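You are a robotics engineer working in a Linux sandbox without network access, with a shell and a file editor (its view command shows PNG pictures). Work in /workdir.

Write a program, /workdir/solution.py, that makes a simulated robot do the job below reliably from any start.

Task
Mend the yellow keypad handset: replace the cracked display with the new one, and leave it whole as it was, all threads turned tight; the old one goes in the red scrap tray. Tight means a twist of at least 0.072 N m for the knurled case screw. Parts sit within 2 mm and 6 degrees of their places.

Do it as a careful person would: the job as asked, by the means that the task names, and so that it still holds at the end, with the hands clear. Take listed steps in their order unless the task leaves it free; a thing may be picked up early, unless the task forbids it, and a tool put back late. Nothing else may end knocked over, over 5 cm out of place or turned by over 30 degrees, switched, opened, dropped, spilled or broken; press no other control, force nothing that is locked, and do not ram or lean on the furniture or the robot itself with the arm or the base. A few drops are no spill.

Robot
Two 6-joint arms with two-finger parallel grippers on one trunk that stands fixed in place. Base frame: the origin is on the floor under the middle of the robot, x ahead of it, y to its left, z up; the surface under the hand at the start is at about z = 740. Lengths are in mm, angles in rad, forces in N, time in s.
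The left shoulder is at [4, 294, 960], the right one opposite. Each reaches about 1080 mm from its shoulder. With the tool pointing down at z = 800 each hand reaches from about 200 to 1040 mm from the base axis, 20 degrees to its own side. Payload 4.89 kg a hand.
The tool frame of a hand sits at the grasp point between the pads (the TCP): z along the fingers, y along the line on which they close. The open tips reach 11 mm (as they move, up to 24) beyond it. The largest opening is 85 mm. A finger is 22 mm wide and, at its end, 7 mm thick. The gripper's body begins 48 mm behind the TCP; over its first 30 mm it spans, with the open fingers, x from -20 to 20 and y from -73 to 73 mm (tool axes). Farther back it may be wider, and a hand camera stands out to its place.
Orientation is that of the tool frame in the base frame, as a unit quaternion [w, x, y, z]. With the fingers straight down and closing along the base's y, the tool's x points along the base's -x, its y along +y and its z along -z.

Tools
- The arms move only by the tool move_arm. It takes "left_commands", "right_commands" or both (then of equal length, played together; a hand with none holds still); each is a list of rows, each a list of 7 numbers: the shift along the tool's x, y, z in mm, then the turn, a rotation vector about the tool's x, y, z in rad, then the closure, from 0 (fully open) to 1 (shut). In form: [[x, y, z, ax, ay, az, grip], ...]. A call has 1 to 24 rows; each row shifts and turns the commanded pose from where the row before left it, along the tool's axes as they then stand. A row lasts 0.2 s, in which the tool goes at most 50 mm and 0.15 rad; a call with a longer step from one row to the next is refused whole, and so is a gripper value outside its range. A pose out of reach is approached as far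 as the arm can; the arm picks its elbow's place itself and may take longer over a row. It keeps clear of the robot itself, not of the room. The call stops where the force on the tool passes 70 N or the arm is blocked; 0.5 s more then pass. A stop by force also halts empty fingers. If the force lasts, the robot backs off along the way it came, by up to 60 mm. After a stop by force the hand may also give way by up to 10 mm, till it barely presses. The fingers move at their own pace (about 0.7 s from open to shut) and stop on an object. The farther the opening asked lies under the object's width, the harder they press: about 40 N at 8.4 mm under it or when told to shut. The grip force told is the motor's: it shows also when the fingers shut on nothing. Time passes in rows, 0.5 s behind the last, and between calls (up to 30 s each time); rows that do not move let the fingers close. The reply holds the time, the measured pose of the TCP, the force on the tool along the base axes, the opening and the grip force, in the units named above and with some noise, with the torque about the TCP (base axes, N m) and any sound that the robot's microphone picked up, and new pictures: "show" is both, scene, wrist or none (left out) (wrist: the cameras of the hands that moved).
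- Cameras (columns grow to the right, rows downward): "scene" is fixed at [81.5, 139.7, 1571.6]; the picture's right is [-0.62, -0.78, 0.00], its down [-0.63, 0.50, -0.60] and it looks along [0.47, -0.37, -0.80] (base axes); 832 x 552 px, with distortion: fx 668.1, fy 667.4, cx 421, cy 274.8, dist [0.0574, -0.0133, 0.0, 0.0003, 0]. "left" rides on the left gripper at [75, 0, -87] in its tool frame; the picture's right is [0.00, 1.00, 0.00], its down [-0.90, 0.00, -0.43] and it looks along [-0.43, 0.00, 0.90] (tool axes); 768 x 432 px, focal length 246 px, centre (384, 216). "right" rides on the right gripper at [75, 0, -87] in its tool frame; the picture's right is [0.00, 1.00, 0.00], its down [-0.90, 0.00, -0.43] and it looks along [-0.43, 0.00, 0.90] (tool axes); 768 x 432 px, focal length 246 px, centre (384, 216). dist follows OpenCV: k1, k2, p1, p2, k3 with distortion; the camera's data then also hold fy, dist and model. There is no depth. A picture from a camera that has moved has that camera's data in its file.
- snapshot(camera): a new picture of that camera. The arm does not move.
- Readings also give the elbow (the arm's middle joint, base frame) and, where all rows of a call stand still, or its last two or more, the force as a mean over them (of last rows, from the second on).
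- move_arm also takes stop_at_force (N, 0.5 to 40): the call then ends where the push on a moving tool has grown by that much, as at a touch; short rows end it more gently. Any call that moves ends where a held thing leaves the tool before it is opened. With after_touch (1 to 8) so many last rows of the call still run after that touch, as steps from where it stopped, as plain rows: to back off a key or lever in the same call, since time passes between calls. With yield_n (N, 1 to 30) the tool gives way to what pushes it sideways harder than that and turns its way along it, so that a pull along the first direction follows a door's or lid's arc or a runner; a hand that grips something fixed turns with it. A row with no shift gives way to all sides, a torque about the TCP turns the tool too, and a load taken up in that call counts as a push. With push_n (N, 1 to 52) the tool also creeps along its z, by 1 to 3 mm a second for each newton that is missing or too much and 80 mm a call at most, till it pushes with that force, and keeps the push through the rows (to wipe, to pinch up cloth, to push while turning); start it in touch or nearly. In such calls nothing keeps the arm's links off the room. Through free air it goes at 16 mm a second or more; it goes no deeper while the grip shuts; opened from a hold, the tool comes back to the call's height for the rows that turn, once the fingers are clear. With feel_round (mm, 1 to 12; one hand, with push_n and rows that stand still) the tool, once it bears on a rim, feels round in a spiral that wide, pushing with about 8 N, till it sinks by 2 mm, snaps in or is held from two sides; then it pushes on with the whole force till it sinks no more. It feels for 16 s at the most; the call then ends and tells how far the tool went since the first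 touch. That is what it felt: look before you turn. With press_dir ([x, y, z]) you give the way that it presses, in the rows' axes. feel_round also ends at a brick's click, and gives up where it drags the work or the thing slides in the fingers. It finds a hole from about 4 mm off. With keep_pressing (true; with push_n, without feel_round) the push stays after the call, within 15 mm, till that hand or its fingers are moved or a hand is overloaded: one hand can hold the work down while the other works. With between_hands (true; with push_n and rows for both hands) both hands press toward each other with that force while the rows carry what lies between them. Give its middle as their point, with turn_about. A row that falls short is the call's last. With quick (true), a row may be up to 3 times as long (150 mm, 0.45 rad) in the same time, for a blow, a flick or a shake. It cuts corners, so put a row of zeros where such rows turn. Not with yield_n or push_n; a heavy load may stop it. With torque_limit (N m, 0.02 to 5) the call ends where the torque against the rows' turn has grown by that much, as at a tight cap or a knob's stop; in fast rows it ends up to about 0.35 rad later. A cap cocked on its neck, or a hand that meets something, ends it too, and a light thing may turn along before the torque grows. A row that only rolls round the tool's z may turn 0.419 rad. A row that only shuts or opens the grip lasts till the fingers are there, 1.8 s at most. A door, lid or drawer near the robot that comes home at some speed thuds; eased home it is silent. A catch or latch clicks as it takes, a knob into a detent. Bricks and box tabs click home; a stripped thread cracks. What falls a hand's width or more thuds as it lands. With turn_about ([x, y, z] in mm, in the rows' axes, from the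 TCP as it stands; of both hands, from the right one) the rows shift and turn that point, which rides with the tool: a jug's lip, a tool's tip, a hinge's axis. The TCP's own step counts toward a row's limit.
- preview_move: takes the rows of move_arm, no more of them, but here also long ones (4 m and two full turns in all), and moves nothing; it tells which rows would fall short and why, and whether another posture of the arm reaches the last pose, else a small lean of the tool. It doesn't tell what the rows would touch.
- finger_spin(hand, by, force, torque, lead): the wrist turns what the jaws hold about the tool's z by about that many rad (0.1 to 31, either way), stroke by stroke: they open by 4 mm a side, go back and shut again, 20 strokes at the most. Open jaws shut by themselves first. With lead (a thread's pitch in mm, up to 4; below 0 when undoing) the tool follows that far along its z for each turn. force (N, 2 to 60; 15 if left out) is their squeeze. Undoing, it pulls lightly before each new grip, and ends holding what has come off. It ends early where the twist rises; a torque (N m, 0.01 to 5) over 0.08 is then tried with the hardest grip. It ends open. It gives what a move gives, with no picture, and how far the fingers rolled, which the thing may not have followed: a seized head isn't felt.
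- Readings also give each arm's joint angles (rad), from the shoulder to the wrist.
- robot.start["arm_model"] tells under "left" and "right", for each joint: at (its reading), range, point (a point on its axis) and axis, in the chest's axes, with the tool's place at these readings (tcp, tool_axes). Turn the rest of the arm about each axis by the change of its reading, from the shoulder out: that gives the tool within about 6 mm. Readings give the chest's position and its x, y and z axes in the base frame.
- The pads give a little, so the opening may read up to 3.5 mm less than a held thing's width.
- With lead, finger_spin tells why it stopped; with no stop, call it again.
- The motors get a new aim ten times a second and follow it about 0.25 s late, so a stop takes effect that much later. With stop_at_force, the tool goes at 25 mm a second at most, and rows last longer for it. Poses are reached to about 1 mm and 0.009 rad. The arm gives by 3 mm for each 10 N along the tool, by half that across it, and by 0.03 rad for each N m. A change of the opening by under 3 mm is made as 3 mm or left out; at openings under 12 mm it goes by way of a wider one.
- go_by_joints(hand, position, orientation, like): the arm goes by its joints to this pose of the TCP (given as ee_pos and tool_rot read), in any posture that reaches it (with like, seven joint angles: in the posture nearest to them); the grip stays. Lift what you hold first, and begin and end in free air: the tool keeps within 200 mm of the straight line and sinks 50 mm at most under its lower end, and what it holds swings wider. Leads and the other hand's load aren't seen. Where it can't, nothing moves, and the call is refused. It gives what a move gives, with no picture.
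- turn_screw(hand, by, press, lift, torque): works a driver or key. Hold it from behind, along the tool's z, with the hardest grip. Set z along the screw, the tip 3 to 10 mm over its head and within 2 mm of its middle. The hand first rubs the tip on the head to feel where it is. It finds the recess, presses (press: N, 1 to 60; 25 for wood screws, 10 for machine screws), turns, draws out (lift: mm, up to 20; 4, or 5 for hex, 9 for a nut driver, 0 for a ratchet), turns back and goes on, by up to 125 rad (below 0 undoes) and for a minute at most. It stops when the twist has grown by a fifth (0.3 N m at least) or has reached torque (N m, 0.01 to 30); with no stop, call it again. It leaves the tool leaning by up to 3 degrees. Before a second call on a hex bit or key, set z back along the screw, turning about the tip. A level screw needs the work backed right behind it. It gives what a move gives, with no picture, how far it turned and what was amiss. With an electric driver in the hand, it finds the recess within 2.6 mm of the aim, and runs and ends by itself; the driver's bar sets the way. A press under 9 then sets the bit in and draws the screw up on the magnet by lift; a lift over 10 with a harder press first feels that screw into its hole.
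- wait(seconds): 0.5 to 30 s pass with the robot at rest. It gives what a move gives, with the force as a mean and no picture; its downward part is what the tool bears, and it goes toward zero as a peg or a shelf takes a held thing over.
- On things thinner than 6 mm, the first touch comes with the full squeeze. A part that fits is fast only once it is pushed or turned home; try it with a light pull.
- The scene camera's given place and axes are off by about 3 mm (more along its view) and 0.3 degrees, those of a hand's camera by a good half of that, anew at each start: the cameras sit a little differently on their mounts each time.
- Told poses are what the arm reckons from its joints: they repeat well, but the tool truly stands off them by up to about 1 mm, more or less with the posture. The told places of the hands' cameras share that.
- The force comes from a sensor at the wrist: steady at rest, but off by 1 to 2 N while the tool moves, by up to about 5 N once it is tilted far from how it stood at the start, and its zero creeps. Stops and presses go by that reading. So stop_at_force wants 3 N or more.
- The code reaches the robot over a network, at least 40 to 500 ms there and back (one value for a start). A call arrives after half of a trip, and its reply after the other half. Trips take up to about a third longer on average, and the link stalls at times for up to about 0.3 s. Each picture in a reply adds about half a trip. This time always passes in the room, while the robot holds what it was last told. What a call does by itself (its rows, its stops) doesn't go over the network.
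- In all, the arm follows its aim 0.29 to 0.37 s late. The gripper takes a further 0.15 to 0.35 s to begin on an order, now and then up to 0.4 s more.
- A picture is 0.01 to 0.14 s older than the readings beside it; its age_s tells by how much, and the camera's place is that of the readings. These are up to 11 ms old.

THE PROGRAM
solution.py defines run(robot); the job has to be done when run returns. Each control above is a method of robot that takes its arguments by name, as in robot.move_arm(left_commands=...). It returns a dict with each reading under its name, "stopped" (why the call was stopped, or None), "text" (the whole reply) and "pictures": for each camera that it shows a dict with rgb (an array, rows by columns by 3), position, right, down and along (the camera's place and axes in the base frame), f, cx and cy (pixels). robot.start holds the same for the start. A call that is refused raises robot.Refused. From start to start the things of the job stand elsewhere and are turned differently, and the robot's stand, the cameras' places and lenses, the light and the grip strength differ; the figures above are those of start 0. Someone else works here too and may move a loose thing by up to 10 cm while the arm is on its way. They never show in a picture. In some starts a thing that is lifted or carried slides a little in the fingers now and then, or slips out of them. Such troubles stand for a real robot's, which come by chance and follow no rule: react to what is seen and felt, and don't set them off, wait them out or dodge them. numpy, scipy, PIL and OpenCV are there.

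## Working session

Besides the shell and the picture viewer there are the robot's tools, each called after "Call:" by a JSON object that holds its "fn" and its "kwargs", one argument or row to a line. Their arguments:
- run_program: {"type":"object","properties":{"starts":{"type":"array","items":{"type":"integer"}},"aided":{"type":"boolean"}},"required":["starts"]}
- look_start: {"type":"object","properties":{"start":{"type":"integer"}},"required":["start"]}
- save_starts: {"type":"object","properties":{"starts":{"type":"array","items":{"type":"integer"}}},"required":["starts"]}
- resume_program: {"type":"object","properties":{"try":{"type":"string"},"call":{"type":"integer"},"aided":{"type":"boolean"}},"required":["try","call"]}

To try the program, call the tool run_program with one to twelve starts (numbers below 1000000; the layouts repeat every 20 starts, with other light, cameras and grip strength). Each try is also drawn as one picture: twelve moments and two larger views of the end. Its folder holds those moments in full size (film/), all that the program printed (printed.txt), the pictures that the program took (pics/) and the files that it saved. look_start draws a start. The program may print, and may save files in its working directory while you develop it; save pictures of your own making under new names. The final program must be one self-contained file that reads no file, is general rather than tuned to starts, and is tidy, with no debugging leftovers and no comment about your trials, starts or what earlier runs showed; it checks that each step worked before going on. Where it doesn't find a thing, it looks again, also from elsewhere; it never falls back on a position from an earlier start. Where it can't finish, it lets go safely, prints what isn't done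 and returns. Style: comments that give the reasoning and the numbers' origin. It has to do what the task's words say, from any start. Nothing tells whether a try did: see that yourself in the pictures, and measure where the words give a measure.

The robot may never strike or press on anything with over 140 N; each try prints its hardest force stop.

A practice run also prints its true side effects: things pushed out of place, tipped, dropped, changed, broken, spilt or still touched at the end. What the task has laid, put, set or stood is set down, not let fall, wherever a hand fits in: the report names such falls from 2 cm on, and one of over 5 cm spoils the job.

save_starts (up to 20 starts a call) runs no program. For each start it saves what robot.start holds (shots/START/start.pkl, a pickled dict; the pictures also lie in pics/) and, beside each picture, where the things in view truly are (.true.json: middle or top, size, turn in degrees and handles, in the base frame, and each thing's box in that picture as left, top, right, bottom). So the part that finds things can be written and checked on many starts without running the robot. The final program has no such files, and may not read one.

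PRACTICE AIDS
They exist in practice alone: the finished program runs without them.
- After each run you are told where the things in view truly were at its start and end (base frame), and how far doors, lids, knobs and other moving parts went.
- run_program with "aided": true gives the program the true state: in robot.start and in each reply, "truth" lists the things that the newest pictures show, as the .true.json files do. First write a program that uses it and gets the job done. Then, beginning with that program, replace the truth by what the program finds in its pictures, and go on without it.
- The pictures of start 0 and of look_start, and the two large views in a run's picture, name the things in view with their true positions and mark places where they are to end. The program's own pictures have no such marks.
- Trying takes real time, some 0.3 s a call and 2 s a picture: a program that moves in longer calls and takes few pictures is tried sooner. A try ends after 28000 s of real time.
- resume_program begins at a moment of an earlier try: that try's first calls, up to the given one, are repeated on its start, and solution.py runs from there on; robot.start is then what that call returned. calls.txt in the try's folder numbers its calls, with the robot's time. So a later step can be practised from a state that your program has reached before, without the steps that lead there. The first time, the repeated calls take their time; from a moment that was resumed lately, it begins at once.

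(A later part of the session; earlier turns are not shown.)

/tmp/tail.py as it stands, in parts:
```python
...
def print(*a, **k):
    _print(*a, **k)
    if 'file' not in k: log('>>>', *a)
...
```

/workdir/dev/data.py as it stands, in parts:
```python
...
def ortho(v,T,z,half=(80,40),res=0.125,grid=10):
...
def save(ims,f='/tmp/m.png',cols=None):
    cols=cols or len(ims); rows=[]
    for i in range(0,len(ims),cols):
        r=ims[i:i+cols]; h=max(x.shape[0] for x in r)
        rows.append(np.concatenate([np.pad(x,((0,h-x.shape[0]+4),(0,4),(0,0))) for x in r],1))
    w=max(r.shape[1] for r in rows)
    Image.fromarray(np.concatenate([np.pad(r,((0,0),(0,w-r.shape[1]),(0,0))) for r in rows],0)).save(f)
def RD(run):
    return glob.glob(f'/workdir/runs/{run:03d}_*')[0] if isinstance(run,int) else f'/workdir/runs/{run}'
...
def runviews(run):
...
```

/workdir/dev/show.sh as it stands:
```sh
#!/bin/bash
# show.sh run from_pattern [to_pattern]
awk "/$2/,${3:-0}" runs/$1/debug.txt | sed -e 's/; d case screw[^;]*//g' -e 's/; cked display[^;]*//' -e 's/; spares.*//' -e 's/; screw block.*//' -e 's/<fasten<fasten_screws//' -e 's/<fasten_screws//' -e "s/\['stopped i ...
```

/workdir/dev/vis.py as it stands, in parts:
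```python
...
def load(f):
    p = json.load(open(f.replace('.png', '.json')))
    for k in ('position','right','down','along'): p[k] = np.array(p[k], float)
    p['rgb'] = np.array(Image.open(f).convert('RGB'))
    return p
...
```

```bash
cd /workdir && cat dev/tail.py; cat dev/xh.py dev/mkx.py; ls runs/033_start34 runs/026_start34; dev/show.sh 026_start34 '#142' | head -120
```

```text
# ---- development logging
import pickle, time, traceback, inspect
np.set_printoptions(suppress=True, precision=2, linewidth=220)
RESUME = None
_log = open('debug.txt', 'w')
def log(*a):
    print(*a, file=_log, flush=True)
def p6(T):
    t = twist(T); return '[%.2f %.2f %.2f | %.0f %.0f %.0f]' % (*t[:3], *(t[3:] * 1000))
def who():
    return '<'.join(f.function for f in inspect.stack(0)[2:7] if f.function not in ('go', '_go', '_fit', 'wrapped', 'call', 'run', '<module>', '_run', 'arrive', '_look'))
class Spy:
    def __init__(s, robot):
        s.robot, s.start, s.Refused, s.n = robot, robot.start, robot.Refused, (RESUME[1] if RESUME else 0)
    def move_arm(s, **k):
        r = s.robot.move_arm(**k); s.n += 1
        notes = [l for l in r['text'].split('\n') if l and not l.startswith(('left_', 'right_', 'chest', 'time_s', 'right joints', 'left joints'))]
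        side = 'right' if 'right_commands' in k else 'left'
        w, x, y, z = r[side + '_tool_rot']; T = pose(r[side + '_ee_pos'], Rotation.from_quat([x, y, z, w]).as_rotvec()) @ FLIP
        log(f"#{s.n} t={r['time_s']} {who()} n={len(k[side + '_commands'])} {p6(T)} F={r.get(side + '_mean force', r[side + '_force'])} Tz={r[side + '_ft_torque'][2]} w={r[side + '_width']} ff={r[side + '_finger_force']} q7={r[side + '_joint angles'][6]} {[n[:110] for n in notes] or ''}")
        return r
    def snapshot(s, **k):
        r = s.robot.snapshot(**k); s.n += 1
        log(f"#{s.n} PIC {who()}")
        if r.get('truth'):
            log('      truth:', '; '.join(f"{t['name'][-12:]} {t['centre'][0]:.0f},{t['centre'][1]:.0f},{(t.get('foot_top_z') or [0])[0]:.0f} y{t['yaw'] + 90:.0f} t{t.get('tilt')}" for t in r['truth'] if 'centre' in t and any(n in t['name'] for n in ('display', 'cover', 'screw', 'keypad', 'earpiece', 'body', 'tray', 'spares'))))
        return r
_names = {len(v): k for k, v in list(globals().items()) if k.endswith('_EDGES')}
_fit0 = View.fit
def _fit(s, edges, T, spread, *a, **k):
    R, q = _fit0(s, edges, T, spread, *a, **k)
    log(f"      fit {_names.get(len(edges), len(edges))} {[n for n in ('LEVEL', 'SEATED', 'LOOSE', 'IN_PADS') if globals()[n] is spread]} {p6(R)} q={q:.2f} d={p6(inv(T) @ R)}")
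    return R, q
View.fit = _fit
_cal0 = calibrate
def calibrate(*a):
    m, T, q = _cal0(*a); log('      calibrate mount', p6(m), 'at', p6(T), 'q=%.2f' % q); return m, T, q
_print = print
def print(*a, **k):
    _print(*a, **k)
    if 'file' not in k: log('>>>', *a)
_steps0 = Job.steps
def _state(job):
    things = {t.name: t for t in [*vars(job).values(), *job.screws] if isinstance(t, Thing)}
    return things
def _steps(job):
    out = []
    for i, (name, f) in enumerate(_steps0(job)):
        def wrapped(f=f, i=i):
            h = job.hand
            if h.rows: h.go()
            st = dict(step=i, bench=job.bench, mount=h.mount, aim=h.aim, closure=h.closure, things={n: (t.at, t.edges) for n, t in _state(job).items()})
            pickle.dump(st, open(f'state_{job.robot.n}.pkl', 'wb')); log(f'==== step {i} at call {job.robot.n}')
            f()
        out.append((name, wrapped))
    if RESUME:
        st = pickle.loads(STATE); h = job.hand
        job.bench, h.mount, h.aim, h.closure = st['bench'], st['mount'], st['aim'], st['closure']
        for n, t in _state(job).items():
            t.at = st['things'][n][0]
        if job.new.at is None and job.board.at is not None: job.new.at = job.board.at @ job.new.stand
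        job.handset.period = np.pi
        job.handset.edges = {1: COVER_EDGES, 2: COVER_EDGES, 3: COVER_EDGES, 4: BODY_EDGES, 5: BODY_EDGES, 6: BODY_EDGES, 7: SHELL_EDGES, 8: COVER_EDGES}.get(st['step'], job.handset.edges)
        out = out[st['step']:RESUME[2]]
    return out
Job.steps = _steps
_run = run
def run(robot):
    try: _run(Spy(robot))
    except Exception: log(traceback.format_exc()); raise
np.set_printoptions(suppress=True, precision=2, linewidth=220)
def p6(T):
    t = twist(T); return '[%.2f %.2f %.2f | %.0f %.0f %.0f]' % (*t[:3], *(t[3:] * 1000))
def truth(robot, tag=''):
    r = robot.snapshot(camera='right')
    print(tag, '; '.join(f"{t['name'][-8:]} {t['centre'][0]:.0f},{t['centre'][1]:.0f},{t['centre'][2]:.0f} y{t['yaw'] + 90:.0f} t{t.get('tilt')}" for t in r.get('truth', []) if 'centre' in t and any(n in t['name'] for n in ('new display', 'retainer', 'cover', 'case screw', 'handset'))))
def st(hand, tag=''):
    print(tag, p6(hand.at), 'F', hand.force, 'Tz', hand.torque, 'w', hand.opening)
"""python dev/mkx.py run state_call x.py : experiment build with STATE"""
import sys,subprocess
open('/tmp/st.py','w').write('STATE = %r\n'%open(f'/workdir/runs/{sys.argv[1]}/state_{sys.argv[2]}.pkl','rb').read())
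subprocess.run(['python','dev/mk.py','src/vision.py','src/models.py','src/hand.py','dev/xh.py','/tmp/st.py',*sys.argv[3:]],cwd='/workdir')
runs/026_start34:
calls.txt
debug.txt
film
film.png
pics
printed.txt
solution.py
state_0.pkl
state_102.pkl
state_114.pkl
state_13.pkl
state_130.pkl
state_142.pkl
state_15.pkl
state_65.pkl
state_90.pkl

runs/033_start34:
calls.txt
film
film.png
pics
printed.txt
solution.py
#142 PIC look<look<locate<sits<move
      truth: new display 755,-210,762 y1 t0; lay retainer 735,-210,762 y0 t0; keypad 707,-210,767 y0 t0; iece capsule 781,-210,767 y0 t0;  front cover 735,-210,762 y0 t0; handset body 735,-210,752 y0 t0
>>>    sits cover [ 0.08 -0.19 -0.14] [ 1.69 -0.    0.04]
>>> done: put back the cover
==== step 8 at call 142
#143 t=302.6 locate<take_screw<fasten n=9 [633.40 -359.40 811.30 | -4 -2 2] F=[0.6, 0.4, -0.2] Tz=-0.01 w=22.0 ff=0.1 q7=-0.131 
#144 PIC look<look<locate<take_screw<fasten
      truth: new display 755,-210,762 y1 t0; lay retainer 735,-210,762 y0 t0; keypad 707,-210,767 y0 t0;  front cover 735,-210,762 y0 t0
#145 t=304.1 locate<take_screw<fasten n=3 [631.80 -378.70 811.40 | -4 -2 2] F=[0.5, 0.3, 0.2] Tz=0.01 w=22.0 ff=0.1 q7=-0.166 
#146 PIC look<look<locate<take_screw<fasten
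      truth: new display 755,-210,762 y1 t0; lay retainer 735,-210,762 y0 t0; keypad 707,-210,767 y0 t0;  front cover 735,-210,762 y0 t0
#147 t=306.0 take_screw n=5 [632.60 -378.90 784.60 | -0 -4 -1571] F=[0.0, 0.3, 0.0] Tz=0.01 w=22.0 ff=0.1 q7=1.408 
#148 t=307.4 lower<take_screw n=3 [632.40 -378.70 776.80 | -2 -4 -1568] F=[0.2, 0.0, 0.4] Tz=0.01 w=22.0 ff=0.0 q7=1.405 
#149 t=311.1 take_screw n=7 [632.30 -378.80 776.90 | 6 -4 6] F=[0.3, 0.3, 0.5] Tz=0.01 w=13.6 ff=40.3 q7=-0.175 
#150 t=314.7 bring<enter<fasten n=14 [672.10 -210.50 811.40 | 2 -0 8] F=[-0.2, -0.1, 0.0] Tz=0.0 w=13.6 ff=40.6 q7=0.113 
#151 PIC look<bring<enter
      truth: new display 755,-210,762 y1 t0; lay retainer 735,-210,762 y0 t0; keypad 707,-210,767 y0 t0; iece capsule 781,-210,767 y0 t0;  front cover 735,-210,762 y0 t0; handset body 735,-210,752 y0 t0
#152 t=316.2 dab<enter n=3 [672.40 -202.90 809.50 | 2 -0 8] F=[0.3, -0.3, 0.2] Tz=-0.01 w=13.6 ff=40.6 q7=0.126 
#153 t=318.2 lower<dab<enter<fasten n=9 [672.60 -203.20 803.30 | 2 -2 8] F=[0.1, -0.5, 0.5] Tz=0.0 w=13.6 ff=40.5 q7=0.126 TOUCH
#154 t=319.5 press<dab<enter<fasten n=3 [672.70 -203.30 803.30 | 0 -2 8] F=[-0.19, -0.79, 2.63] Tz=0.0 w=13.6 ff=41.0 q7=0.126 
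>>>    enter [  0.     0.   -25.45] [ -0.46   0.23 -25.52] [  0.     0.   -24.34]
#155 t=320.8 dab<enter n=3 [672.60 -210.10 806.30 | 2 -2 -2] F=[0.1, 0.2, 0.0] Tz=-0.01 w=13.6 ff=40.7 q7=0.124 
#156 t=322.6 lower<dab<enter<fasten n=8 [672.30 -210.20 801.20 | 0 -2 -2] F=[0.6, 0.4, 0.6] Tz=0.0 w=13.6 ff=40.6 q7=0.124 TOUCH
#157 t=324.0 press<dab<enter<fasten n=3 [672.30 -210.20 801.20 | 0 -2 -2] F=[-0.29, 0.23, 2.73] Tz=0.0 w=13.6 ff=40.6 q7=0.124 
#158 t=326.1 tighten n=7 [674.10 -210.00 800.90 | 9 0 -2828] F=[4.8, 0.7, 2.4] Tz=0.01 w=13.6 ff=41.3 q7=2.948 
#159 t=331.3 tighten n=18 [672.30 -210.00 800.00 | -3 -6 3070] F=[0.0, 0.3, -0.2] Tz=-0.01 w=22.4 ff=0.1 q7=-2.951 
#160 t=335.8 tighten n=17 [672.50 -210.60 799.40 | 3 -3 -2830] F=[-0.1, -0.5, 4.0] Tz=0.01 w=13.6 ff=40.4 q7=2.953 
#161 t=340.6 tighten n=18 [672.60 -210.50 799.50 | -3 -3 3078] F=[-0.1, 0.1, 0.4] Tz=0.0 w=22.4 ff=0.1 q7=-2.955 
#162 t=345.3 tighten n=17 [672.70 -210.30 798.90 | -0 3 -2828] F=[-0.1, 0.3, -0.1] Tz=0.02 w=13.6 ff=40.8 q7=2.95 
#163 t=350.1 tighten n=18 [672.80 -210.30 800.30 | 0 -6 3072] F=[-0.1, 0.2, -0.2] Tz=0.01 w=22.0 ff=0.0 q7=-2.951 
#164 t=354.8 tighten n=17 [672.50 -210.40 799.70 | -0 -0 -2834] F=[0.3, 0.4, 3.0] Tz=0.02 w=13.6 ff=41.3 q7=2.955 
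#165 t=359.5 tighten n=18 [672.60 -210.20 800.10 | 0 -6 3076] F=[0.2, 0.1, 0.0] Tz=0.01 w=22.0 ff=0.1 q7=-2.955 
#166 t=364.1 tighten n=17 [672.60 -210.40 799.40 | 3 -3 -2832] F=[-0.1, 0.3, 3.2] Tz=0.02 w=13.6 ff=40.4 q7=2.953 
#167 t=368.8 tighten n=18 [672.40 -210.50 800.20 | -6 -3 3076] F=[-0.4, 0.0, 0.0] Tz=0.01 w=22.4 ff=0.1 q7=-2.955 
#168 t=372.0 tighten n=9 [673.90 -210.00 800.00 | -2 -4 505] F=[3.3, 2.4, 1.5] Tz=0.01 w=13.6 ff=40.4 q7=-0.384 
#169 t=372.9 tighten n=1 [673.90 -210.30 800.00 | 0 -6 162] F=[4.2, -0.2, 1.9] Tz=0.01 w=13.6 ff=41.0 q7=-0.04 
#170 t=373.8 tighten n=1 [673.90 -210.40 799.70 | 2 -8 -192] F=[4.2, 0.4, 1.5] Tz=0.02 w=13.6 ff=40.7 q7=0.312 
#171 t=375.0 tighten n=1 [673.80 -210.70 799.60 | 2 -6 -545] F=[3.7, 0.3, 2.0] Tz=0.02 w=13.6 ff=40.3 q7=0.665 
#172 t=376.1 tighten n=1 [673.70 -211.20 799.60 | 4 -6 -892] F=[3.8, 0.3, 2.1] Tz=0.03 w=13.6 ff=41.0 q7=1.012 
#173 t=377.1 tighten n=1 [673.50 -211.20 799.60 | 2 -9 -1243] F=[1.9, -1.9, 3.0] Tz=0.07 w=13.6 ff=40.6 q7=1.365 
#174 t=378.0 tighten n=1 [673.40 -210.70 799.50 | 2 -4 -1591] F=[1.5, -0.6, 3.5] Tz=0.1 w=13.6 ff=40.7 q7=1.712 
#175 t=379.1 tighten n=1 [673.30 -210.40 799.40 | 5 -0 -1941] F=[3.3, 1.7, 2.8] Tz=0.06 w=13.6 ff=40.6 q7=2.061 
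#176 t=380.1 tighten n=1 [672.50 -210.70 799.40 | 13 -5 -2286] F=[3.1, -1.4, 2.3] Tz=0.1 w=13.6 ff=40.8 q7=2.407 
#177 t=381.0 tighten n=1 [672.50 -210.40 799.20 | 3 -3 -2636] F=[-0.1, -0.3, 3.1] Tz=0.09 w=13.6 ff=40.6 q7=2.756 
#178 t=385.6 tighten n=17 [672.50 -210.20 800.30 | -9 -0 3072] F=[0.1, 0.1, -0.3] Tz=0.01 w=22.4 ff=0.1 q7=-2.95 
#179 t=387.3 tighten n=3 [673.00 -210.00 800.10 | -8 3 2724] F=[-0.1, 0.3, 3.4] Tz=0.09 w=13.6 ff=40.9 q7=-2.602 
#180 t=388.2 tighten n=1 [672.80 -209.70 799.90 | -3 -5 2373] F=[0.1, 0.5, 2.9] Tz=0.11 w=13.6 ff=40.8 q7=-2.251 
#181 t=392.8 feel_height n=13 [672.30 -210.20 809.40 | 2 -0 4] F=[0.0, 0.1, 0.0] Tz=0.0 w=0.0 ff=30.7 q7=0.117 
#182 t=394.7 lower<feel_height n=8 [672.60 -210.20 804.20 | 2 -0 4] F=[0.3, 0.2, 0.8] Tz=0.01 w=0.0 ff=30.6 q7=0.117 TOUCH
#183 t=396.0 press<feel_height n=3 [672.70 -210.20 804.20 | 2 -0 4] F=[-0.27, 0.11, 2.55] Tz=0.01 w=0.0 ff=30.8 q7=0.117 
>>> lower screw: twist 0.093 N m, head -0.0 mm against before
#184 t=399.2 locate<take_screw<fasten n=9 [633.40 -359.60 811.80 | 4 -2 4] F=[0.0, 0.7, 0.0] Tz=0.01 w=22.0 ff=0.1 q7=-0.134 
#185 PIC look<look<locate<take_screw<fasten
      truth: new display 759,-211,763 y-1 t1; lay retainer 735,-210,762 y0 t1; keypad 707,-210,768 y-1 t1;  front cover 735,-211,762 y0 t0
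#186 t=400.7 locate<take_screw<fasten n=3 [632.80 -338.20 811.40 | 2 0 -14] F=[0.0, -0.1, 0.0] Tz=0.01 w=22.0 ff=0.2 q7=-0.079 
#187 PIC look<look<locate<take_screw<fasten
      truth: new display 759,-211,763 y-1 t1; lay retainer 735,-210,762 y0 t1; keypad 707,-210,768 y-1 t1;  front cover 735,-211,762 y0 t0
#188 t=402.6 take_screw n=5 [633.00 -338.30 785.20 | -2 2 -1588] F=[-0.2, 0.6, 0.3] Tz=0.0 w=22.0 ff=0.1 q7=1.496 
#189 t=404.0 lower<take_screw n=3 [632.90 -338.40 776.80 | -2 2 -1585] F=[0.1, 0.3, 0.4] Tz=0.01 w=22.0 ff=0.1 q7=1.494 
#190 t=408.1 take_screw n=7 [632.90 -338.20 776.80 | 2 0 -14] F=[-0.5, 0.2, -0.2] Tz=0.01 w=13.6 ff=40.3 q7=-0.079 
#191 t=412.1 bring<enter<fasten n=16 [794.00 -209.70 811.60 | 2 2 2] F=[-0.5, -0.3, 0.2] Tz=0.0 w=13.6 ff=40.8 q7=0.099 
#192 PIC look<bring<enter
      truth: new display 759,-211,763 y-1 t1; lay retainer 735,-210,762 y0 t1; keypad 707,-210,768 y-1 t1; iece capsule 782,-211,768 y0 t0;  front cover 735,-211,762 y0 t0; handset body 735,-210,752 y0 t0; d scrap tray 7
#193 t=413.6 dab<enter n=3 [794.10 -203.70 809.10 | 2 2 2] F=[0.0, -0.2, 0.2] Tz=0.01 w=13.6 ff=41.1 q7=0.108 
#194 t=415.4 lower<dab<enter<fasten n=9 [793.90 -203.80 804.10 | 2 2 2] F=[-0.1, -0.1, 1.1] Tz=0.02 w=13.6 ff=40.8 q7=0.108 TOUCH
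#195 t=416.8 press<dab<enter<fasten n=3 [793.90 -203.80 804.00 | 2 2 2] F=[-0.41, -0.1, 2.63] Tz=0.01 w=13.6 ff=40.9 q7=0.108 
>>>    enter [  0.     0.   -25.35] [ -0.78   0.07 -25.65] [  0.     0.   -25.04]
#196 t=418.1 dab<enter n=3 [793.20 -210.50 807.10 | 2 2 2] F=[-0.1, -0.1, 0.1] Tz=0.0 w=13.6 ff=40.7 q7=0.099 
#197 t=420.0 lower<dab<enter<fasten n=8 [794.70 -210.50 801.30 | 2 2 2] F=[0.4, 0.5, 1.6] Tz=0.01 w=13.6 ff=41.0 q7=0.098 TOUCH
#198 t=421.4 press<dab<enter<fasten n=3 [794.60 -210.50 801.30 | 4 -0 2] F=[2.24, 1.59, 2.32] Tz=0.01 w=13.6 ff=40.6 q7=0.098 
#199 t=423.5 tighten n=7 [795.20 -210.40 801.20 | 3 -6 -2850] F=[3.6, 0.3, 1.5] Tz=0.02 w=13.6 ff=40.6 q7=2.953 
#200 t=428.7 tighten n=18 [793.60 -210.30 799.90 | 0 0 3054] F=[0.2, -0.3, 0.1] Tz=0.0 w=22.0 ff=0.1 q7=-2.953 
#201 t=433.2 tighten n=17 [793.80 -210.90 799.40 | 6 -3 -2853] F=[0.2, 1.4, 0.7] Tz=0.01 w=13.6 ff=40.8 q7=2.953 
#202 t=437.9 tighten n=18 [793.60 -210.30 799.90 | 0 -3 3052] F=[0.1, 0.1, 0.2] Tz=0.01 w=22.4 ff=0.0 q7=-2.95 
#203 t=442.5 tighten n=17 [793.90 -210.50 799.20 | -3 -6 -2848] F=[-0.4, 0.7, 3.0] Tz=0.01 w=13.6 ff=41.2 q7=2.951 
#204 t=447.2 tighten n=18 [793.70 -210.40 799.70 | 0 0 3056] F=[0.0, -0.1, 0.0] Tz=-0.01 w=22.4 ff=0.0 q7=-2.951 
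#205 t=451.8 tighten n=17 [793.80 -210.50 799.00 | -0 -6 -2848] F=[-0.1, 0.6, 0.6] Tz=0.02 w=13.6 ff=40.5 q7=2.951 
#206 t=456.5 tighten n=18 [793.70 -210.60 799.90 | 3 3 3052] F=[0.2, 0.0, 0.5] Tz=0.0 w=22.4 ff=0.1 q7=-2.95 
#207 t=461.2 tighten n=17 [793.80 -210.50 799.20 | 3 -3 -2846] F=[0.3, 0.3, 0.6] Tz=0.01 w=13.6 ff=41.1 q7=2.95 
#208 t=466.0 tighten n=18 [793.80 -210.50 799.70 | 0 3 3054] F=[0.3, -0.4, -0.5] Tz=0.01 w=22.0 ff=0.0 q7=-2.951 
#209 t=469.3 tighten n=9 [795.10 -210.20 799.50 | -2 -6 505] F=[4.2, 0.2, 1.8] Tz=0.09 w=13.6 ff=40.7 q7=-0.401 
#210 t=470.4 tighten n=1 [793.90 -210.60 799.40 | 0 -4 158] F=[-0.6, -0.2, 3.5] Tz=0.11 w=13.2 ff=40.9 q7=-0.056 
#211 t=471.3 tighten n=1 [793.80 -210.20 799.20 | 0 -4 -194] F=[0.1, 1.3, 2.6] Tz=0.09 w=13.6 ff=40.6 q7=0.297 
#212 t=472.2 tighten n=1 [794.20 -209.80 799.10 | 0 -4 -540] F=[-0.1, 2.4, 2.9] Tz=0.1 w=13.6 ff=40.8 q7=0.644 
#213 t=476.0 feel_height n=9 [793.50 -210.40 809.40 | 2 -2 2] F=[-0.2, -0.1, 0.0] Tz=0.0 w=0.0 ff=33.1 q7=0.099 
#214 t=478.0 lower<feel_height n=8 [793.60 -210.40 804.30 | 2 -2 2] F=[-0.1, 0.0, 0.7] Tz=0.02 w=0.0 ff=33.2 q7=0.099 TOUCH
#215 t=479.3 press<feel_height n=3 [793.60 -210.40 804.30 | 2 -4 2] F=[-0.26, -0.12, 2.47] Tz=0.03 w=0.0 ff=31.3 q7=0.099 
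>>> upper screw: twist 0.094 N m, head +0.1 mm against before
>>> done: turn the case screws tight
#216 t=480.2 withdraw n=1 [793.60 -210.30 811.30 | 2 -2 2] F=[-0.1, 0.1, -0.3] Tz=-0.02 w=0.0 ff=32.8 q7=0.099 
#217 t=482.8 withdraw n=7 [793.90 -210.40 939.60 | -4 -2 2] F=[0.4, -0.2, 0.0] Tz=0.0 w=10.8 ff=0.2 q7=0.101 
```

```bash
cd /workdir && for r in 027_start37 028_start37 029_start37 030_start37 031_start37 032_start37 033_start34; do echo == $r; cut -c1-230 runs/$r/printed.txt | head -30; done; diff <(sed -n '/^def run/,$p' runs/033_start34/solution.py) /dev/null | head -80
```

```text
== 027_start37
{'name': 'new display', 'centre': [657.0, -210.0, 765.0], 'yaw': -89.0, 'tilt': 2, 'foot_top_z': [762.0, 768.0]}
{'name': 'display retainer', 'centre': [635.0, -208.0, 767.0], 'yaw': -89.0, 'tilt': 1, 'foot_top_z': [762.0, 772.0]}
{'name': 'keypad', 'centre': [607.0, -209.0, 772.0], 'yaw': -89.0, 'tilt': 1, 'foot_top_z': [768.0, 776.0]}
{'name': 'yellow front cover', 'centre': [634.0, -209.0, 769.0], 'yaw': -89.0, 'tilt': 1, 'foot_top_z': [762.0, 776.0]}
{'name': 'knurled case screw', 'centre': [574.0, -210.0, 775.0], 'yaw': -118.0, 'tilt': 0, 'foot_top_z': [768.0, 781.0]}
{'name': 'knurled case screw', 'centre': [536.0, -338.0, 753.0], 'yaw': -37.0, 'tilt': 0, 'foot_top_z': [746.0, 759.0]}
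{'name': 'handset body', 'centre': [635.0, -210.0, 762.0], 'yaw': -90.0, 'tilt': 0, 'foot_top_z': [752.0, 772.0]}
== 028_start37
{'name': 'new display', 'centre': [657.0, -210.0, 765.0], 'yaw': -89.0, 'tilt': 2, 'foot_top_z': [762.0, 768.0]}
{'name': 'display retainer', 'centre': [635.0, -208.0, 767.0], 'yaw': -89.0, 'tilt': 1, 'foot_top_z': [762.0, 772.0]}
{'name': 'keypad', 'centre': [607.0, -209.0, 772.0], 'yaw': -89.0, 'tilt': 1, 'foot_top_z': [768.0, 776.0]}
{'name': 'yellow front cover', 'centre': [634.0, -209.0, 769.0], 'yaw': -89.0, 'tilt': 1, 'foot_top_z': [762.0, 776.0]}
{'name': 'knurled case screw', 'centre': [574.0, -210.0, 777.0], 'yaw': 154.0, 'tilt': 0, 'foot_top_z': [771.0, 784.0]}
{'name': 'knurled case screw', 'centre': [536.0, -338.0, 753.0], 'yaw': -37.0, 'tilt': 0, 'foot_top_z': [746.0, 759.0]}
{'name': 'handset body', 'centre': [635.0, -210.0, 762.0], 'yaw': -90.0, 'tilt': 0, 'foot_top_z': [752.0, 772.0]}
== 029_start37
{'name': 'new display', 'centre': [657.0, -210.0, 765.0], 'yaw': -89.0, 'tilt': 2, 'foot_top_z': [762.0, 768.0]}
{'name': 'display retainer', 'centre': [635.0, -208.0, 767.0], 'yaw': -89.0, 'tilt': 1, 'foot_top_z': [762.0, 772.0]}
{'name': 'keypad', 'centre': [607.0, -209.0, 772.0], 'yaw': -89.0, 'tilt': 1, 'foot_top_z': [768.0, 776.0]}
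{'name': 'earpiece capsule', 'centre': [682.0, -207.0, 772.0], 'yaw': -88.0, 'tilt': 1, 'foot_top_z': [770.0, 774.0]}
{'name': 'yellow front cover', 'centre': [634.0, -209.0, 769.0], 'yaw': -89.0, 'tilt': 1, 'foot_top_z': [762.0, 777.0]}
{'name': 'knurled case screw', 'centre': [574.0, -210.0, 776.0], 'yaw': -161.0, 'tilt': 0, 'foot_top_z': [770.0, 783.0]}
{'name': 'knurled case screw', 'centre': [536.0, -338.0, 753.0], 'yaw': -37.0, 'tilt': 0, 'foot_top_z': [746.0, 759.0]}
{'name': 'handset body', 'centre': [635.0, -210.0, 762.0], 'yaw': -90.0, 'tilt': 0, 'foot_top_z': [752.0, 772.0]}
== 030_start37
{'name': 'new display', 'centre': [657.0, -210.0, 765.0], 'yaw': -89.0, 'tilt': 2, 'foot_top_z': [762.0, 768.0]}
{'name': 'display retainer', 'centre': [635.0, -208.0, 767.0], 'yaw': -89.0, 'tilt': 2, 'foot_top_z': [762.0, 772.0]}
{'name': 'keypad', 'centre': [607.0, -209.0, 772.0], 'yaw': -89.0, 'tilt': 2, 'foot_top_z': [768.0, 776.0]}
{'name': 'earpiece capsule', 'centre': [682.0, -207.0, 773.0], 'yaw': -88.0, 'tilt': 2, 'foot_top_z': [771.0, 775.0]}
{'name': 'yellow front cover', 'centre': [634.0, -209.0, 770.0], 'yaw': -89.0, 'tilt': 2, 'foot_top_z': [762.0, 777.0]}
{'name': 'knurled case screw', 'centre': [574.0, -210.0, 778.0], 'yaw': -44.0, 'tilt': 0, 'foot_top_z': [771.0, 784.0]}
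{'name': 'knurled case screw', 'centre': [536.0, -338.0, 753.0], 'yaw': -37.0, 'tilt': 0, 'foot_top_z': [746.0, 759.0]}
{'name': 'handset body', 'centre': [635.0, -210.0, 762.0], 'yaw': -90.0, 'tilt': 0, 'foot_top_z': [752.0, 773.0]}
== 031_start37
{'name': 'new display', 'centre': [657.0, -210.0, 765.0], 'yaw': -89.0, 'tilt': 2, 'foot_top_z': [762.0, 768.0]}
{'name': 'display retainer', 'centre': [635.0, -208.0, 767.0], 'yaw': -89.0, 'tilt': 1, 'foot_top_z': [762.0, 772.0]}
{'name': 'keypad', 'centre': [607.0, -209.0, 772.0], 'yaw': -89.0, 'tilt': 1, 'foot_top_z': [768.0, 776.0]}
{'name': 'earpiece capsule', 'centre': [682.0, -207.0, 772.0], 'yaw': -88.0, 'tilt': 1, 'foot_top_z': [770.0, 774.0]}
{'name': 'yellow front cover', 'centre': [634.0, -209.0, 769.0], 'yaw': -89.0, 'tilt': 1, 'foot_top_z': [762.0, 776.0]}
{'name': 'knurled case screw', 'centre': [574.0, -210.0, 777.0], 'yaw': 155.0, 'tilt': 0, 'foot_top_z': [771.0, 784.0]}
{'name': 'knurled case screw', 'centre': [536.0, -338.0, 753.0], 'yaw': -37.0, 'tilt': 0, 'foot_top_z': [746.0, 759.0]}
{'name': 'handset body', 'centre': [635.0, -210.0, 762.0], 'yaw': -90.0, 'tilt': 0, 'foot_top_z': [752.0, 772.0]}
== 032_start37
start [572.80 -208.30 806.70 | 6 4 4] F [-0.3  0.3  0.6] Tz -0.01 w 13.6
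z 803.2 [573.10 -208.80 802.80 | 2 4 4] F [ 0.81 -1.19 -0.04] Tz -0.02 w 13.6
  display 655,-210,765 y0 t2; retainer 634,-209,766 y0 t2; nt cover 635,-209,769 y0 t2; se screw 574,-209,779 y46 t2; se screw 536,-338,753 y53 t0; set body 635,-210,763 y0 t2
z 802.7 [573.10 -208.70 803.00 | 2 2 4] F [ 1.57 -1.73  0.75] Tz 0.0 w 13.6
  display 655,-210,765 y0 t2; retainer 634,-209,767 y0 t2; nt cover 635,-209,769 y0 t2; se screw 574,-209,779 y46 t2; se screw 536,-338,753 y53 t0; set body 635,-210,763 y0 t2
z 802.2 [573.10 -208.70 802.40 | 2 2 4] F [ 0.81 -1.72  0.83] Tz -0.01 w 13.6
  display 655,-210,765 y0 t2; retainer 634,-209,766 y0 t2; nt cover 635,-209,768 y0 t2; se screw 574,-209,778 y46 t2; se screw 536,-338,753 y53 t0; set body 635,-210,763 y0 t2
z 801.7 [573.00 -208.80 802.30 | 2 -0 4] F [ 0.66 -2.28  1.47] Tz 0.0 w 13.6
  display 655,-210,765 y0 t2; retainer 634,-209,766 y0 t2; nt cover 635,-209,768 y0 t2; se screw 574,-209,778 y46 t2; se screw 536,-338,753 y53 t0; set body 635,-210,762 y0 t2
z 801.2 [573.00 -208.80 802.30 | 2 -0 4] F [ 1.31 -2.68  2.32] Tz -0.01 w 13.6
  display 655,-210,765 y0 t2; retainer 634,-209,766 y0 t2; nt cover 635,-210,768 y0 t2; se screw 574,-209,778 y46 t2; se screw 536,-338,753 y53 t0; set body 635,-210,762 y0 t2
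z 800.7 [573.00 -208.80 802.30 | 2 -0 4] F [ 0.99 -2.56  2.72] Tz -0.01 w 13.6
  display 655,-210,765 y0 t2; retainer 634,-209,766 y0 t2; nt cover 635,-210,768 y0 t2; se screw 574,-209,778 y46 t2; se screw 536,-338,753 y53 t0; set body 635,-210,762 y0 t2
== 033_start34
yaw 0 told-true [-0.62  0.06 -1.09] handset [ 733.21 -210.12  761.41] [0.15 0.08 0.01] seen [ -0.76   0.03 -25.45] cam in tool [75.72 -0.08 -88.05 | -348 -347 1543]
yaw 1.57 told-true [-0.7   0.06 -1.57] handset [ 733.25 -210.18  761.45] [0.08 0.08 0.01] seen [  0.37   0.85 -25.45] cam in tool [75.03 0.35 -87.89 | -351 -349 1542]
yaw 2.8 told-true [-0.56 -0.14 -1.14] handset [ 733.34 -210.17  761.5 ] [0.11 0.1  0.01] seen [  1.25  -0.32 -25.45] cam in tool [74.26 0.09 -88.03 | -348 -350 1542]
yaw -1.57 told-true [-0.46 -0.05 -1.42] handset [ 733.23 -209.98  761.52] [0.09 0.07 0.05] seen [ -0.07  -0.79 -25.45] cam in tool [74.97 -0.80 -87.91 | -348 -348 1542]
yaw -2.8 told-true [-0.73 -0.23 -1.57] handset [ 733.41 -209.99  761.47] [0.13 0.15 0.01] seen [  0.86  -0.17 -25.45] cam in tool [74.40 -0.33 -88.11 | -347 -350 1542]
yaw 0 told-true [-0.34 -0.2  -1.01] handset [ 733.22 -210.03  761.41] [0.09 0.06 0.01] seen [ -0.54  -0.17 -25.45] cam in tool [75.88 0.24 -87.86 | -348 -347 1543]
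1,19d0
< def run(robot):
<     S = pickle.loads(STATE)
<     hand = Hand(robot, 'right'); hand.closure = 1.0; hand.mount = S['mount']
<     H = S['things']['handset'][0]
<     rng = np.random.default_rng(0)
<     c = H[:3, 3] + (0, 0, 50)
<     for yaw in (0, 1.57, 2.8, -1.57, -2.8, 0):
<         E, P, Q = [], [], []
<         for k in range(8):
<             d = np.array([(k * 0.375) % 1 + 2 * (k % 2), (k * 0.625) % 1 + 2 * (k % 2), (k * 0.125) % 1])
<             hand.to(flat(*(c + d), yaw)).rest().go()
<             r = robot.snapshot(camera='right')
<             v = View(r['pictures']['right'], hand.at @ FLIP, hand.opening, hand.mount)
<             t = [t for t in r['truth'] if 'case screw' in t['name'] and t['centre'][2] > 778][0]
<             E.append((hand.at @ flat(0, 0, -25))[:3, 3] - t['centre'])
<             Ts, q = v.fit(SCREW_EDGES, hand.at @ flat(0, 0, -25.45), (2, 2, 0.01, .001, .001, .001)); Q.append(twist(inv(hand.at) @ Ts)[:3])
<             v.hide(SCREW_EDGES, Ts)
<             T, q = v.fit(np.vstack([COVER_EDGES, CRADLE_EDGES]), H, LEVEL); P.append(T[:3, 3])
<         print('yaw', yaw, 'told-true', np.mean(E, 0), 'handset', np.mean(P, 0), np.std(P, 0), 'seen', np.mean(Q, 0), 'cam in tool', p6(inv(hand.at @ FLIP) @ v.told))
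```

```bash
cd /workdir && cat runs/026_start34/pics/005_right.json; ls runs/026_start34/pics | head -20; head -30 runs/026_start34/calls.txt | cut -c1-200; sed -n 1,60p runs/026_start34/debug.txt | cut -c1-250
```

```text
000_left.json
000_left.png
000_right.json
000_right.png
000_scene.json
000_scene.png
003_right.json
003_right.png
006_right.json
006_right.png
008_right.json
008_right.png
011_right.json
011_right.png
019_right.json
019_right.png
022_right.json
022_right.png
044_right.json
044_right.png
1 2.3 s move_arm
2 4.8 s move_arm
3 4.9 s snapshot
4 10.0 s move_arm
5 10.1 s snapshot
6 12.9 s move_arm
7 13.1 s snapshot
8 15.1 s move_arm
9 15.2 s snapshot
10 18.2 s move_arm
11 20.2 s move_arm
12 21.5 s move_arm
13 22.7 s move_arm
14 26.0 s move_arm
15 26.1 s snapshot
16 31.7 s move_arm
17 31.8 s snapshot
18 35.2 s move_arm
19 39.6 s move_arm
20 44.1 s move_arm
21 48.6 s move_arm
22 53.0 s move_arm
23 57.3 s move_arm
24 62.1 s move_arm
25 66.4 s move_arm
26 71.0 s move_arm
27 75.3 s move_arm
28 79.8 s move_arm
29 84.6 s move_arm
30 86.5 s move_arm
==== step 0 at call 0
#1 t=2.3 find_handset n=8 [450.10 300.60 1059.90 | -2 -2 0] F=[-0.8, -0.6, 0.1] Tz=0.01 w=85.2 ff=0.0 q7=-0.038 
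#2 t=4.8 survey<find_handset n=8 [610.40 -229.60 1059.60 | 0 4 -2] F=[0.0, 0.0, 0.2] Tz=-0.01 w=85.2 ff=0.0 q7=0.101 
#3 PIC look<look<survey<find_handset
      truth: new display 611,-93,752 y-5 t0; lay retainer 735,-210,762 y0 t0; keypad 707,-210,767 y0 t0;  front cover 735,-210,762 y0 t0; d case screw 674,-210,768 y0 t0; d case screw 796,-210,768 y0 t0; cked display 755,-210,762 y0 t0; handset body 
      fit 564 ['LEVEL'] [610.18 -231.04 762.00 | -0 0 -9] q=0.02 d=[0.18 -1.04 -0.00 | -0 0 -9]
      fit 564 ['LEVEL'] [733.17 -208.20 762.02 | 0 0 -0] q=0.87 d=[0.17 -0.20 0.02 | 0 0 -12]
      fit 564 ['LEVEL'] [732.89 -208.23 762.05 | 0 0 -3141] q=0.63 d=[0.28 0.03 0.02 | -0 0 1]
#4 t=10.0 gauge<find_handset n=12 [732.80 -208.20 811.70 | -2 -0 1574] F=[0.5, 0.1, 0.0] Tz=0.01 w=85.2 ff=0.0 q7=-1.457 
#5 PIC look<look<gauge<find_handset
      truth: new display 611,-93,752 y-5 t0; lay retainer 735,-210,762 y0 t0; keypad 707,-210,767 y0 t0; iece capsule 782,-210,767 y0 t0;  front cover 735,-210,762 y0 t0; d case screw 674,-210,768 y0 t0; d case screw 796,-210,768 y0 t0; cked display 
#6 t=12.9 gauge<find_handset n=10 [733.00 -208.30 812.00 | -2 2 -1569] F=[-0.1, 0.3, 0.2] Tz=0.01 w=85.2 ff=0.0 q7=1.682 
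#7 PIC look<look<gauge<find_handset
      truth: new display 611,-93,752 y-5 t0; lay retainer 735,-210,762 y0 t0; keypad 707,-210,767 y0 t0; iece capsule 782,-210,767 y0 t0;  front cover 735,-210,762 y0 t0; d case screw 674,-210,768 y0 t0; d case screw 796,-210,768 y0 t0; cked display 
#8 t=15.1 gauge<find_handset n=6 [732.90 -208.30 812.10 | 0 2 -4] F=[0.4, 0.2, 0.1] Tz=0.0 w=85.2 ff=0.0 q7=0.117 
#9 PIC look<look<gauge<find_handset
      truth: new display 611,-93,752 y-5 t0; lay retainer 735,-210,762 y0 t0; keypad 707,-210,767 y0 t0; iece capsule 782,-210,767 y0 t0;  front cover 735,-210,762 y0 t0; d case screw 674,-210,768 y0 t0; d case screw 796,-210,768 y0 t0; cked display 
      fit 412 ['LOOSE'] [733.41 -209.65 763.60 | 3 5 0] q=0.88 d=[0.25 -0.16 1.60 | 3 5 0]
      fit 412 ['LOOSE'] [733.95 -209.77 763.69 | -1 0 2] q=0.86 d=[-0.22 0.43 1.69 | -1 0 2]
      fit 412 ['LOOSE'] [733.41 -209.62 763.31 | 4 1 1] q=0.92 d=[-0.75 0.27 1.31 | 4 1 1]
      calibrate mount [0.24 -0.67 0.73 | -2 -3 -2] at [733.56 -209.76 762.73 | 0 1 1] q=0.88
#10 t=18.2 feel_height<gauge<find_handset n=5 [673.00 -209.00 810.80 | 2 -0 6] F=[0.6, -0.4, 0.2] Tz=0.01 w=0.0 ff=32.7 q7=0.119 
#11 t=20.2 lower<feel_height<gauge<find_handset n=8 [673.00 -209.40 804.20 | 2 -0 6] F=[-0.1, 0.2, 0.1] Tz=0.01 w=0.0 ff=32.6 q7=0.117 ['stopped in row 7 (right hand): the force on the tool changed by as much as was asked; the commanded pose now l']
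#12 t=21.5 press<feel_height<gauge<find_handset n=3 [673.10 -209.40 804.20 | 2 -0 6] F=[-0.11, -0.03, 2.83] Tz=0.0 w=0.0 ff=31.1 q7=0.117 
      fit 412 ['LOOSE'] [733.42 -209.65 763.60 | 3 5 0] q=0.88 d=[-0.15 -0.59 2.14 | 3 5 -1]
      fit 412 ['LOOSE'] [733.95 -209.77 763.69 | -1 0 2] q=0.86 d=[0.09 0.69 2.23 | -1 0 0]
      fit 412 ['LOOSE'] [733.41 -209.62 763.31 | 4 1 1] q=0.92 d=[-0.45 0.14 1.85 | 4 1 -0]
      calibrate mount [0.24 -1.19 1.88 | -2 -3 -2] at [733.56 -209.76 761.46 | 0 1 1] q=0.88
>>> done: find and measure the handset
#13 t=22.7  n=1 [672.60 -209.70 811.20 | 2 -0 6] F=[-0.1, 0.0, -0.4] Tz=-0.01 w=0.0 ff=32.7 q7=0.117 
==== step 1 at call 13
#14 t=26.0 survey<find_fixtures n=8 [609.50 -230.20 1060.20 | 2 -0 6] F=[0.2, -0.2, -0.6] Tz=0.0 w=84.8 ff=0.0 q7=0.094 
#15 PIC look<look<survey<find_fixtures
      truth: new display 611,-93,752 y-5 t0; lay retainer 735,-210,762 y0 t0; keypad 707,-210,767 y0 t0;  front cover 735,-210,762 y0 t0; d case screw 674,-210,768 y0 t0; d case screw 796,-210,768 y0 t0; cked display 755,-210,762 y0 t0; handset body 
      fit BOARD_EDGES ['LEVEL'] [610.12 -230.84 739.46 | 0 -0 -5] q=0.05 d=[0.12 -0.84 0.00 | 0 -0 -5]
      fit BOARD_EDGES ['LEVEL'] [713.34 -41.49 739.45 | -0 0 -82] q=0.98 d=[0.30 0.53 -0.01 | -0 0 -2]
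      fit BOARD_EDGES ['LEVEL'] [713.34 -41.49 739.44 | 0 -0 3060] q=0.50 d=[-0.00 -0.00 -0.01 | -0 -0 0]
      fit BLOCK_EDGES ['LEVEL'] [611.58 -230.00 739.46 | 0 0 0] q=0.07 d=[1.58 0.00 0.00 | 0 0 0]
      fit BLOCK_EDGES ['LEVEL'] [633.33 -359.48 739.46 | 0 -0 2] q=1.00 d=[0.34 0.52 0.00 | 0 -0 -13]
      fit TRAY_EDGES ['LEVEL'] [610.00 -230.00 739.46 | 0 0 0] q=0.00 d=[0.00 0.00 0.00 | 0 0 0]
      fit TRAY_EDGES ['LEVEL'] [776.17 -390.26 739.47 | 0 0 8] q=0.87 d=[3.16 -1.29 0.00 | 0 0 0]
>>> done: find spares board, screw block and scrap tray
==== step 2 at call 15
#16 t=31.7 unscrew<take_out_screws n=10 [673.10 -209.80 811.10 | 2 -0 6] F=[0.3, 0.1, 0.2] Tz=0.02 w=21.6 ff=0.1 q7=0.117 
#17 PIC look<look<unscrew<take_out_screws
      truth: new display 611,-93,752 y-5 t0; lay retainer 735,-210,762 y0 t0; keypad 707,-210,767 y0 t0; iece capsule 782,-210,767 y0 t0;  front cover 735,-210,762 y0 t0; d case screw 674,-210,768 y0 t0; d case screw 796,-210,768 y0 t0; cked display 
      fit COVER_EDGES ['LEVEL'] [733.44 -209.67 761.37 | -0 0 0] q=0.88 d=[-0.12 0.09 -0.09 | -0 0 -1]
#18 t=35.2 unscrew<take_out_screws n=13 [672.80 -209.20 798.60 | -0 -6 -2830] F=[0.37, -0.27, -0.07] Tz=0.02 w=21.6 ff=0.0 q7=2.955 
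#19 t=39.6 unscrew<take_out_screws n=16 [672.70 -209.80 799.30 | 0 3 3074] F=[0.3, -0.3, 3.5] Tz=0.0 w=13.6 ff=41.2 q7=-2.951 
#20 t=44.1 unscrew<take_out_screws n=17 [672.70 -209.80 799.30 | -0 -0 -2826] F=[0.0, 0.0, 0.4] Tz=-0.01 w=22.0 ff=0.0 q7=2.948 
#21 t=48.6 unscrew<take_out_screws n=16 [672.70 -209.60 800.10 | 0 -3 3078] F=[0.0, -0.9, 2.8] Tz=0.0 w=13.6 ff=41.1 q7=-2.955 
#22 t=53.0 unscrew<take_out_screws n=17 [672.40 -209.90 799.40 | 6 -3 -2834] F=[0.0, 0.5, 0.0] Tz=0.0 w=22.4 ff=0.1 q7=2.957 
#23 t=57.3 unscrew<take_out_screws n=16 [672.50 -209.80 800.10 | -6 3 3076] F=[0.4, -0.5, 0.4] Tz=0.0 w=13.6 ff=40.9 q7=-2.951 
#24 t=62.1 unscrew<take_out_screws n=17 [672.60 -209.60 800.50 | 3 -9 -2828] F=[0.6, 0.3, -0.1] Tz=0.0 w=22.4 ff=0.1 q7=2.951 
#25 t=66.4 unscrew<take_out_screws n=16 [672.60 -209.70 801.10 | 0 3 3080] F=[0.2, 0.1, 2.1] Tz=0.0 w=13.6 ff=40.9 q7=-2.957 
#26 t=71.0 unscrew<take_out_screws n=17 [672.50 -209.70 801.10 | 3 -0 -2838] F=[0.6, 0.2, -0.1] Tz=0.01 w=22.4 ff=0.0 q7=2.96 
#27 t=75.3 unscrew<take_out_screws n=16 [672.70 -209.70 801.50 | -3 0 3078] F=[0.2, -0.5, 3.2] Tz=0.0 w=13.6 ff=41.0 q7=-2.955 
#28 t=79.8 unscrew<take_out_screws n=17 [672.80 -209.80 802.00 | 6 -3 -2834] F=[0.6, -0.1, 0.6] Tz=0.0 w=22.0 ff=0.1 q7=2.957 
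#29 t=84.6 unscrew<take_out_screws n=16 [672.50 -209.50 801.90 | 0 -3 3078] F=[0.1, 0.2, 0.0] Tz=0.0 w=13.6 ff=40.9 q7=-2.955 
#30 t=86.5 unscrew<take_out_screws n=6 [672.60 -209.40 805.50 | 0 -3 3076] F=[0.16, 0.17, -0.41] Tz=0.01 w=13.6 ff=41.0 q7=-2.953 cat: runs/026_start34/pics/005_right.json: No such file or directory
```

```bash
cd /workdir && cat runs/026_start34/pics/006_right.json; cat > /tmp/a.py <<'E'
import sys; sys.path.insert(0,'/workdir/dev')
from data import *
ims=[]
for run,ns in (('026_start34',(142,192)),('026_start37',(149,)),('026_start35',(152,))):
    V=runviews(run)
    print(run,[(n,V[n].who[:30]) for n in V if n>135])
    st=pickle.load(open(sorted(glob.glob(RD(run)+'/state_*.pkl'),key=lambda f:int(f.split('_')[-1][:-4]))[-1],'rb'))
    H=st['things']['handset'][0]
    for n in ns:
        ims.append(ortho(V[n](),H,4,half=(72,34),res=0.16,grid=200))
save(ims)
E
python /tmp/a.py
```

```text
{"position": [732.3, -282.6, 899.8], "right": [-1.0, -0.0017, -0.0009], "down": [-0.0019, 0.9029, 0.4299], "along": [0.0001, 0.4299, -0.9029], "f": 245.5, "cx": 384.0, "cy": 216.0, "age_s": 0.025}026_start34 [(137, 'look<bring<put<move<fit_cover'), (142, 'look<look<locate<sits<move'), (144, 'look<look<locate<take_screw<fa'), (146, 'look<look<locate<take_screw<fa'), (151, 'look<bring<enter<fasten<fasten'), (185, 'look<look<locate<take_screw<fa'), (187, 'look<look<locate<take_screw<fa'), (192, 'look<bring<enter<fasten<fasten')]
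026_start37 [(139, 'look<bring<put<move<fit_cover'), (144, 'look<bring<put<move<fit_cover'), (149, 'look<look<locate<sits<move'), (151, 'look<look<locate<take_screw<fa'), (153, 'look<look<locate<take_screw<fa'), (158, 'look<bring<enter<fasten<fasten'), (184, 'look<look<locate<take_screw<fa'), (186, 'look<look<locate<take_screw<fa'), (191, 'look<bring<enter<fasten<fasten'), (196, 'look<bring<enter<fasten<fasten'), (198, 'look<bring<enter<park<fasten'), (203, 'look<bring<enter<park<fasten'), (208, 'look<look<park<fasten<fasten_s'), (210, 'look<look<locate<take_screw<fa'), (212, 'look<look<locate<take_screw<fa'), (217, 'look<bring<enter<fasten<fasten'), (222, 'look<bring<enter<fasten<fasten'), (224, 'look<bring<enter<park<fasten'), (229, 'look<bring<enter<park<fasten'), (234, 'look<look<park<fasten<fasten_s'), (236, 'look<look<locate<take_screw<fa'), (238, 'look<look<locate<take_screw<fa'), (243, 'look<bring<enter<fasten<fasten'), (248, 'look<bring<enter<fasten<fasten'), (250, 'look<bring<enter<park<fasten'), (255, 'look<bring<enter<park<fasten'), (260, 'look<look<park<fasten<fasten_s'), (262, 'look<look<locate<take_screw<fa'), (264, 'look<look<locate<take_screw<fa'), (269, 'look<bring<enter<fasten<fasten'), (274, 'look<bring<enter<fasten<fasten'), (276, 'look<bring<enter<park<fasten'), (281, 'look<bring<enter<park<fasten'), (286, 'look<look<park<fasten<fasten_s')]
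026_start35 [(137, 'look<look<locate<pick<move'), (142, 'look<bring<put<move<fit_cover'), (147, 'look<bring<put<move<fit_cover'), (152, 'look<look<locate<sits<move'), (154, 'look<look<locate<take_screw<fa'), (156, 'look<look<locate<take_screw<fa'), (161, 'look<bring<enter<fasten<fasten'), (186, 'look<look<locate<take_screw<fa'), (188, 'look<look<locate<take_screw<fa'), (193, 'look<bring<enter<fasten<fasten'), (198, 'look<bring<enter<fasten<fasten')]
```

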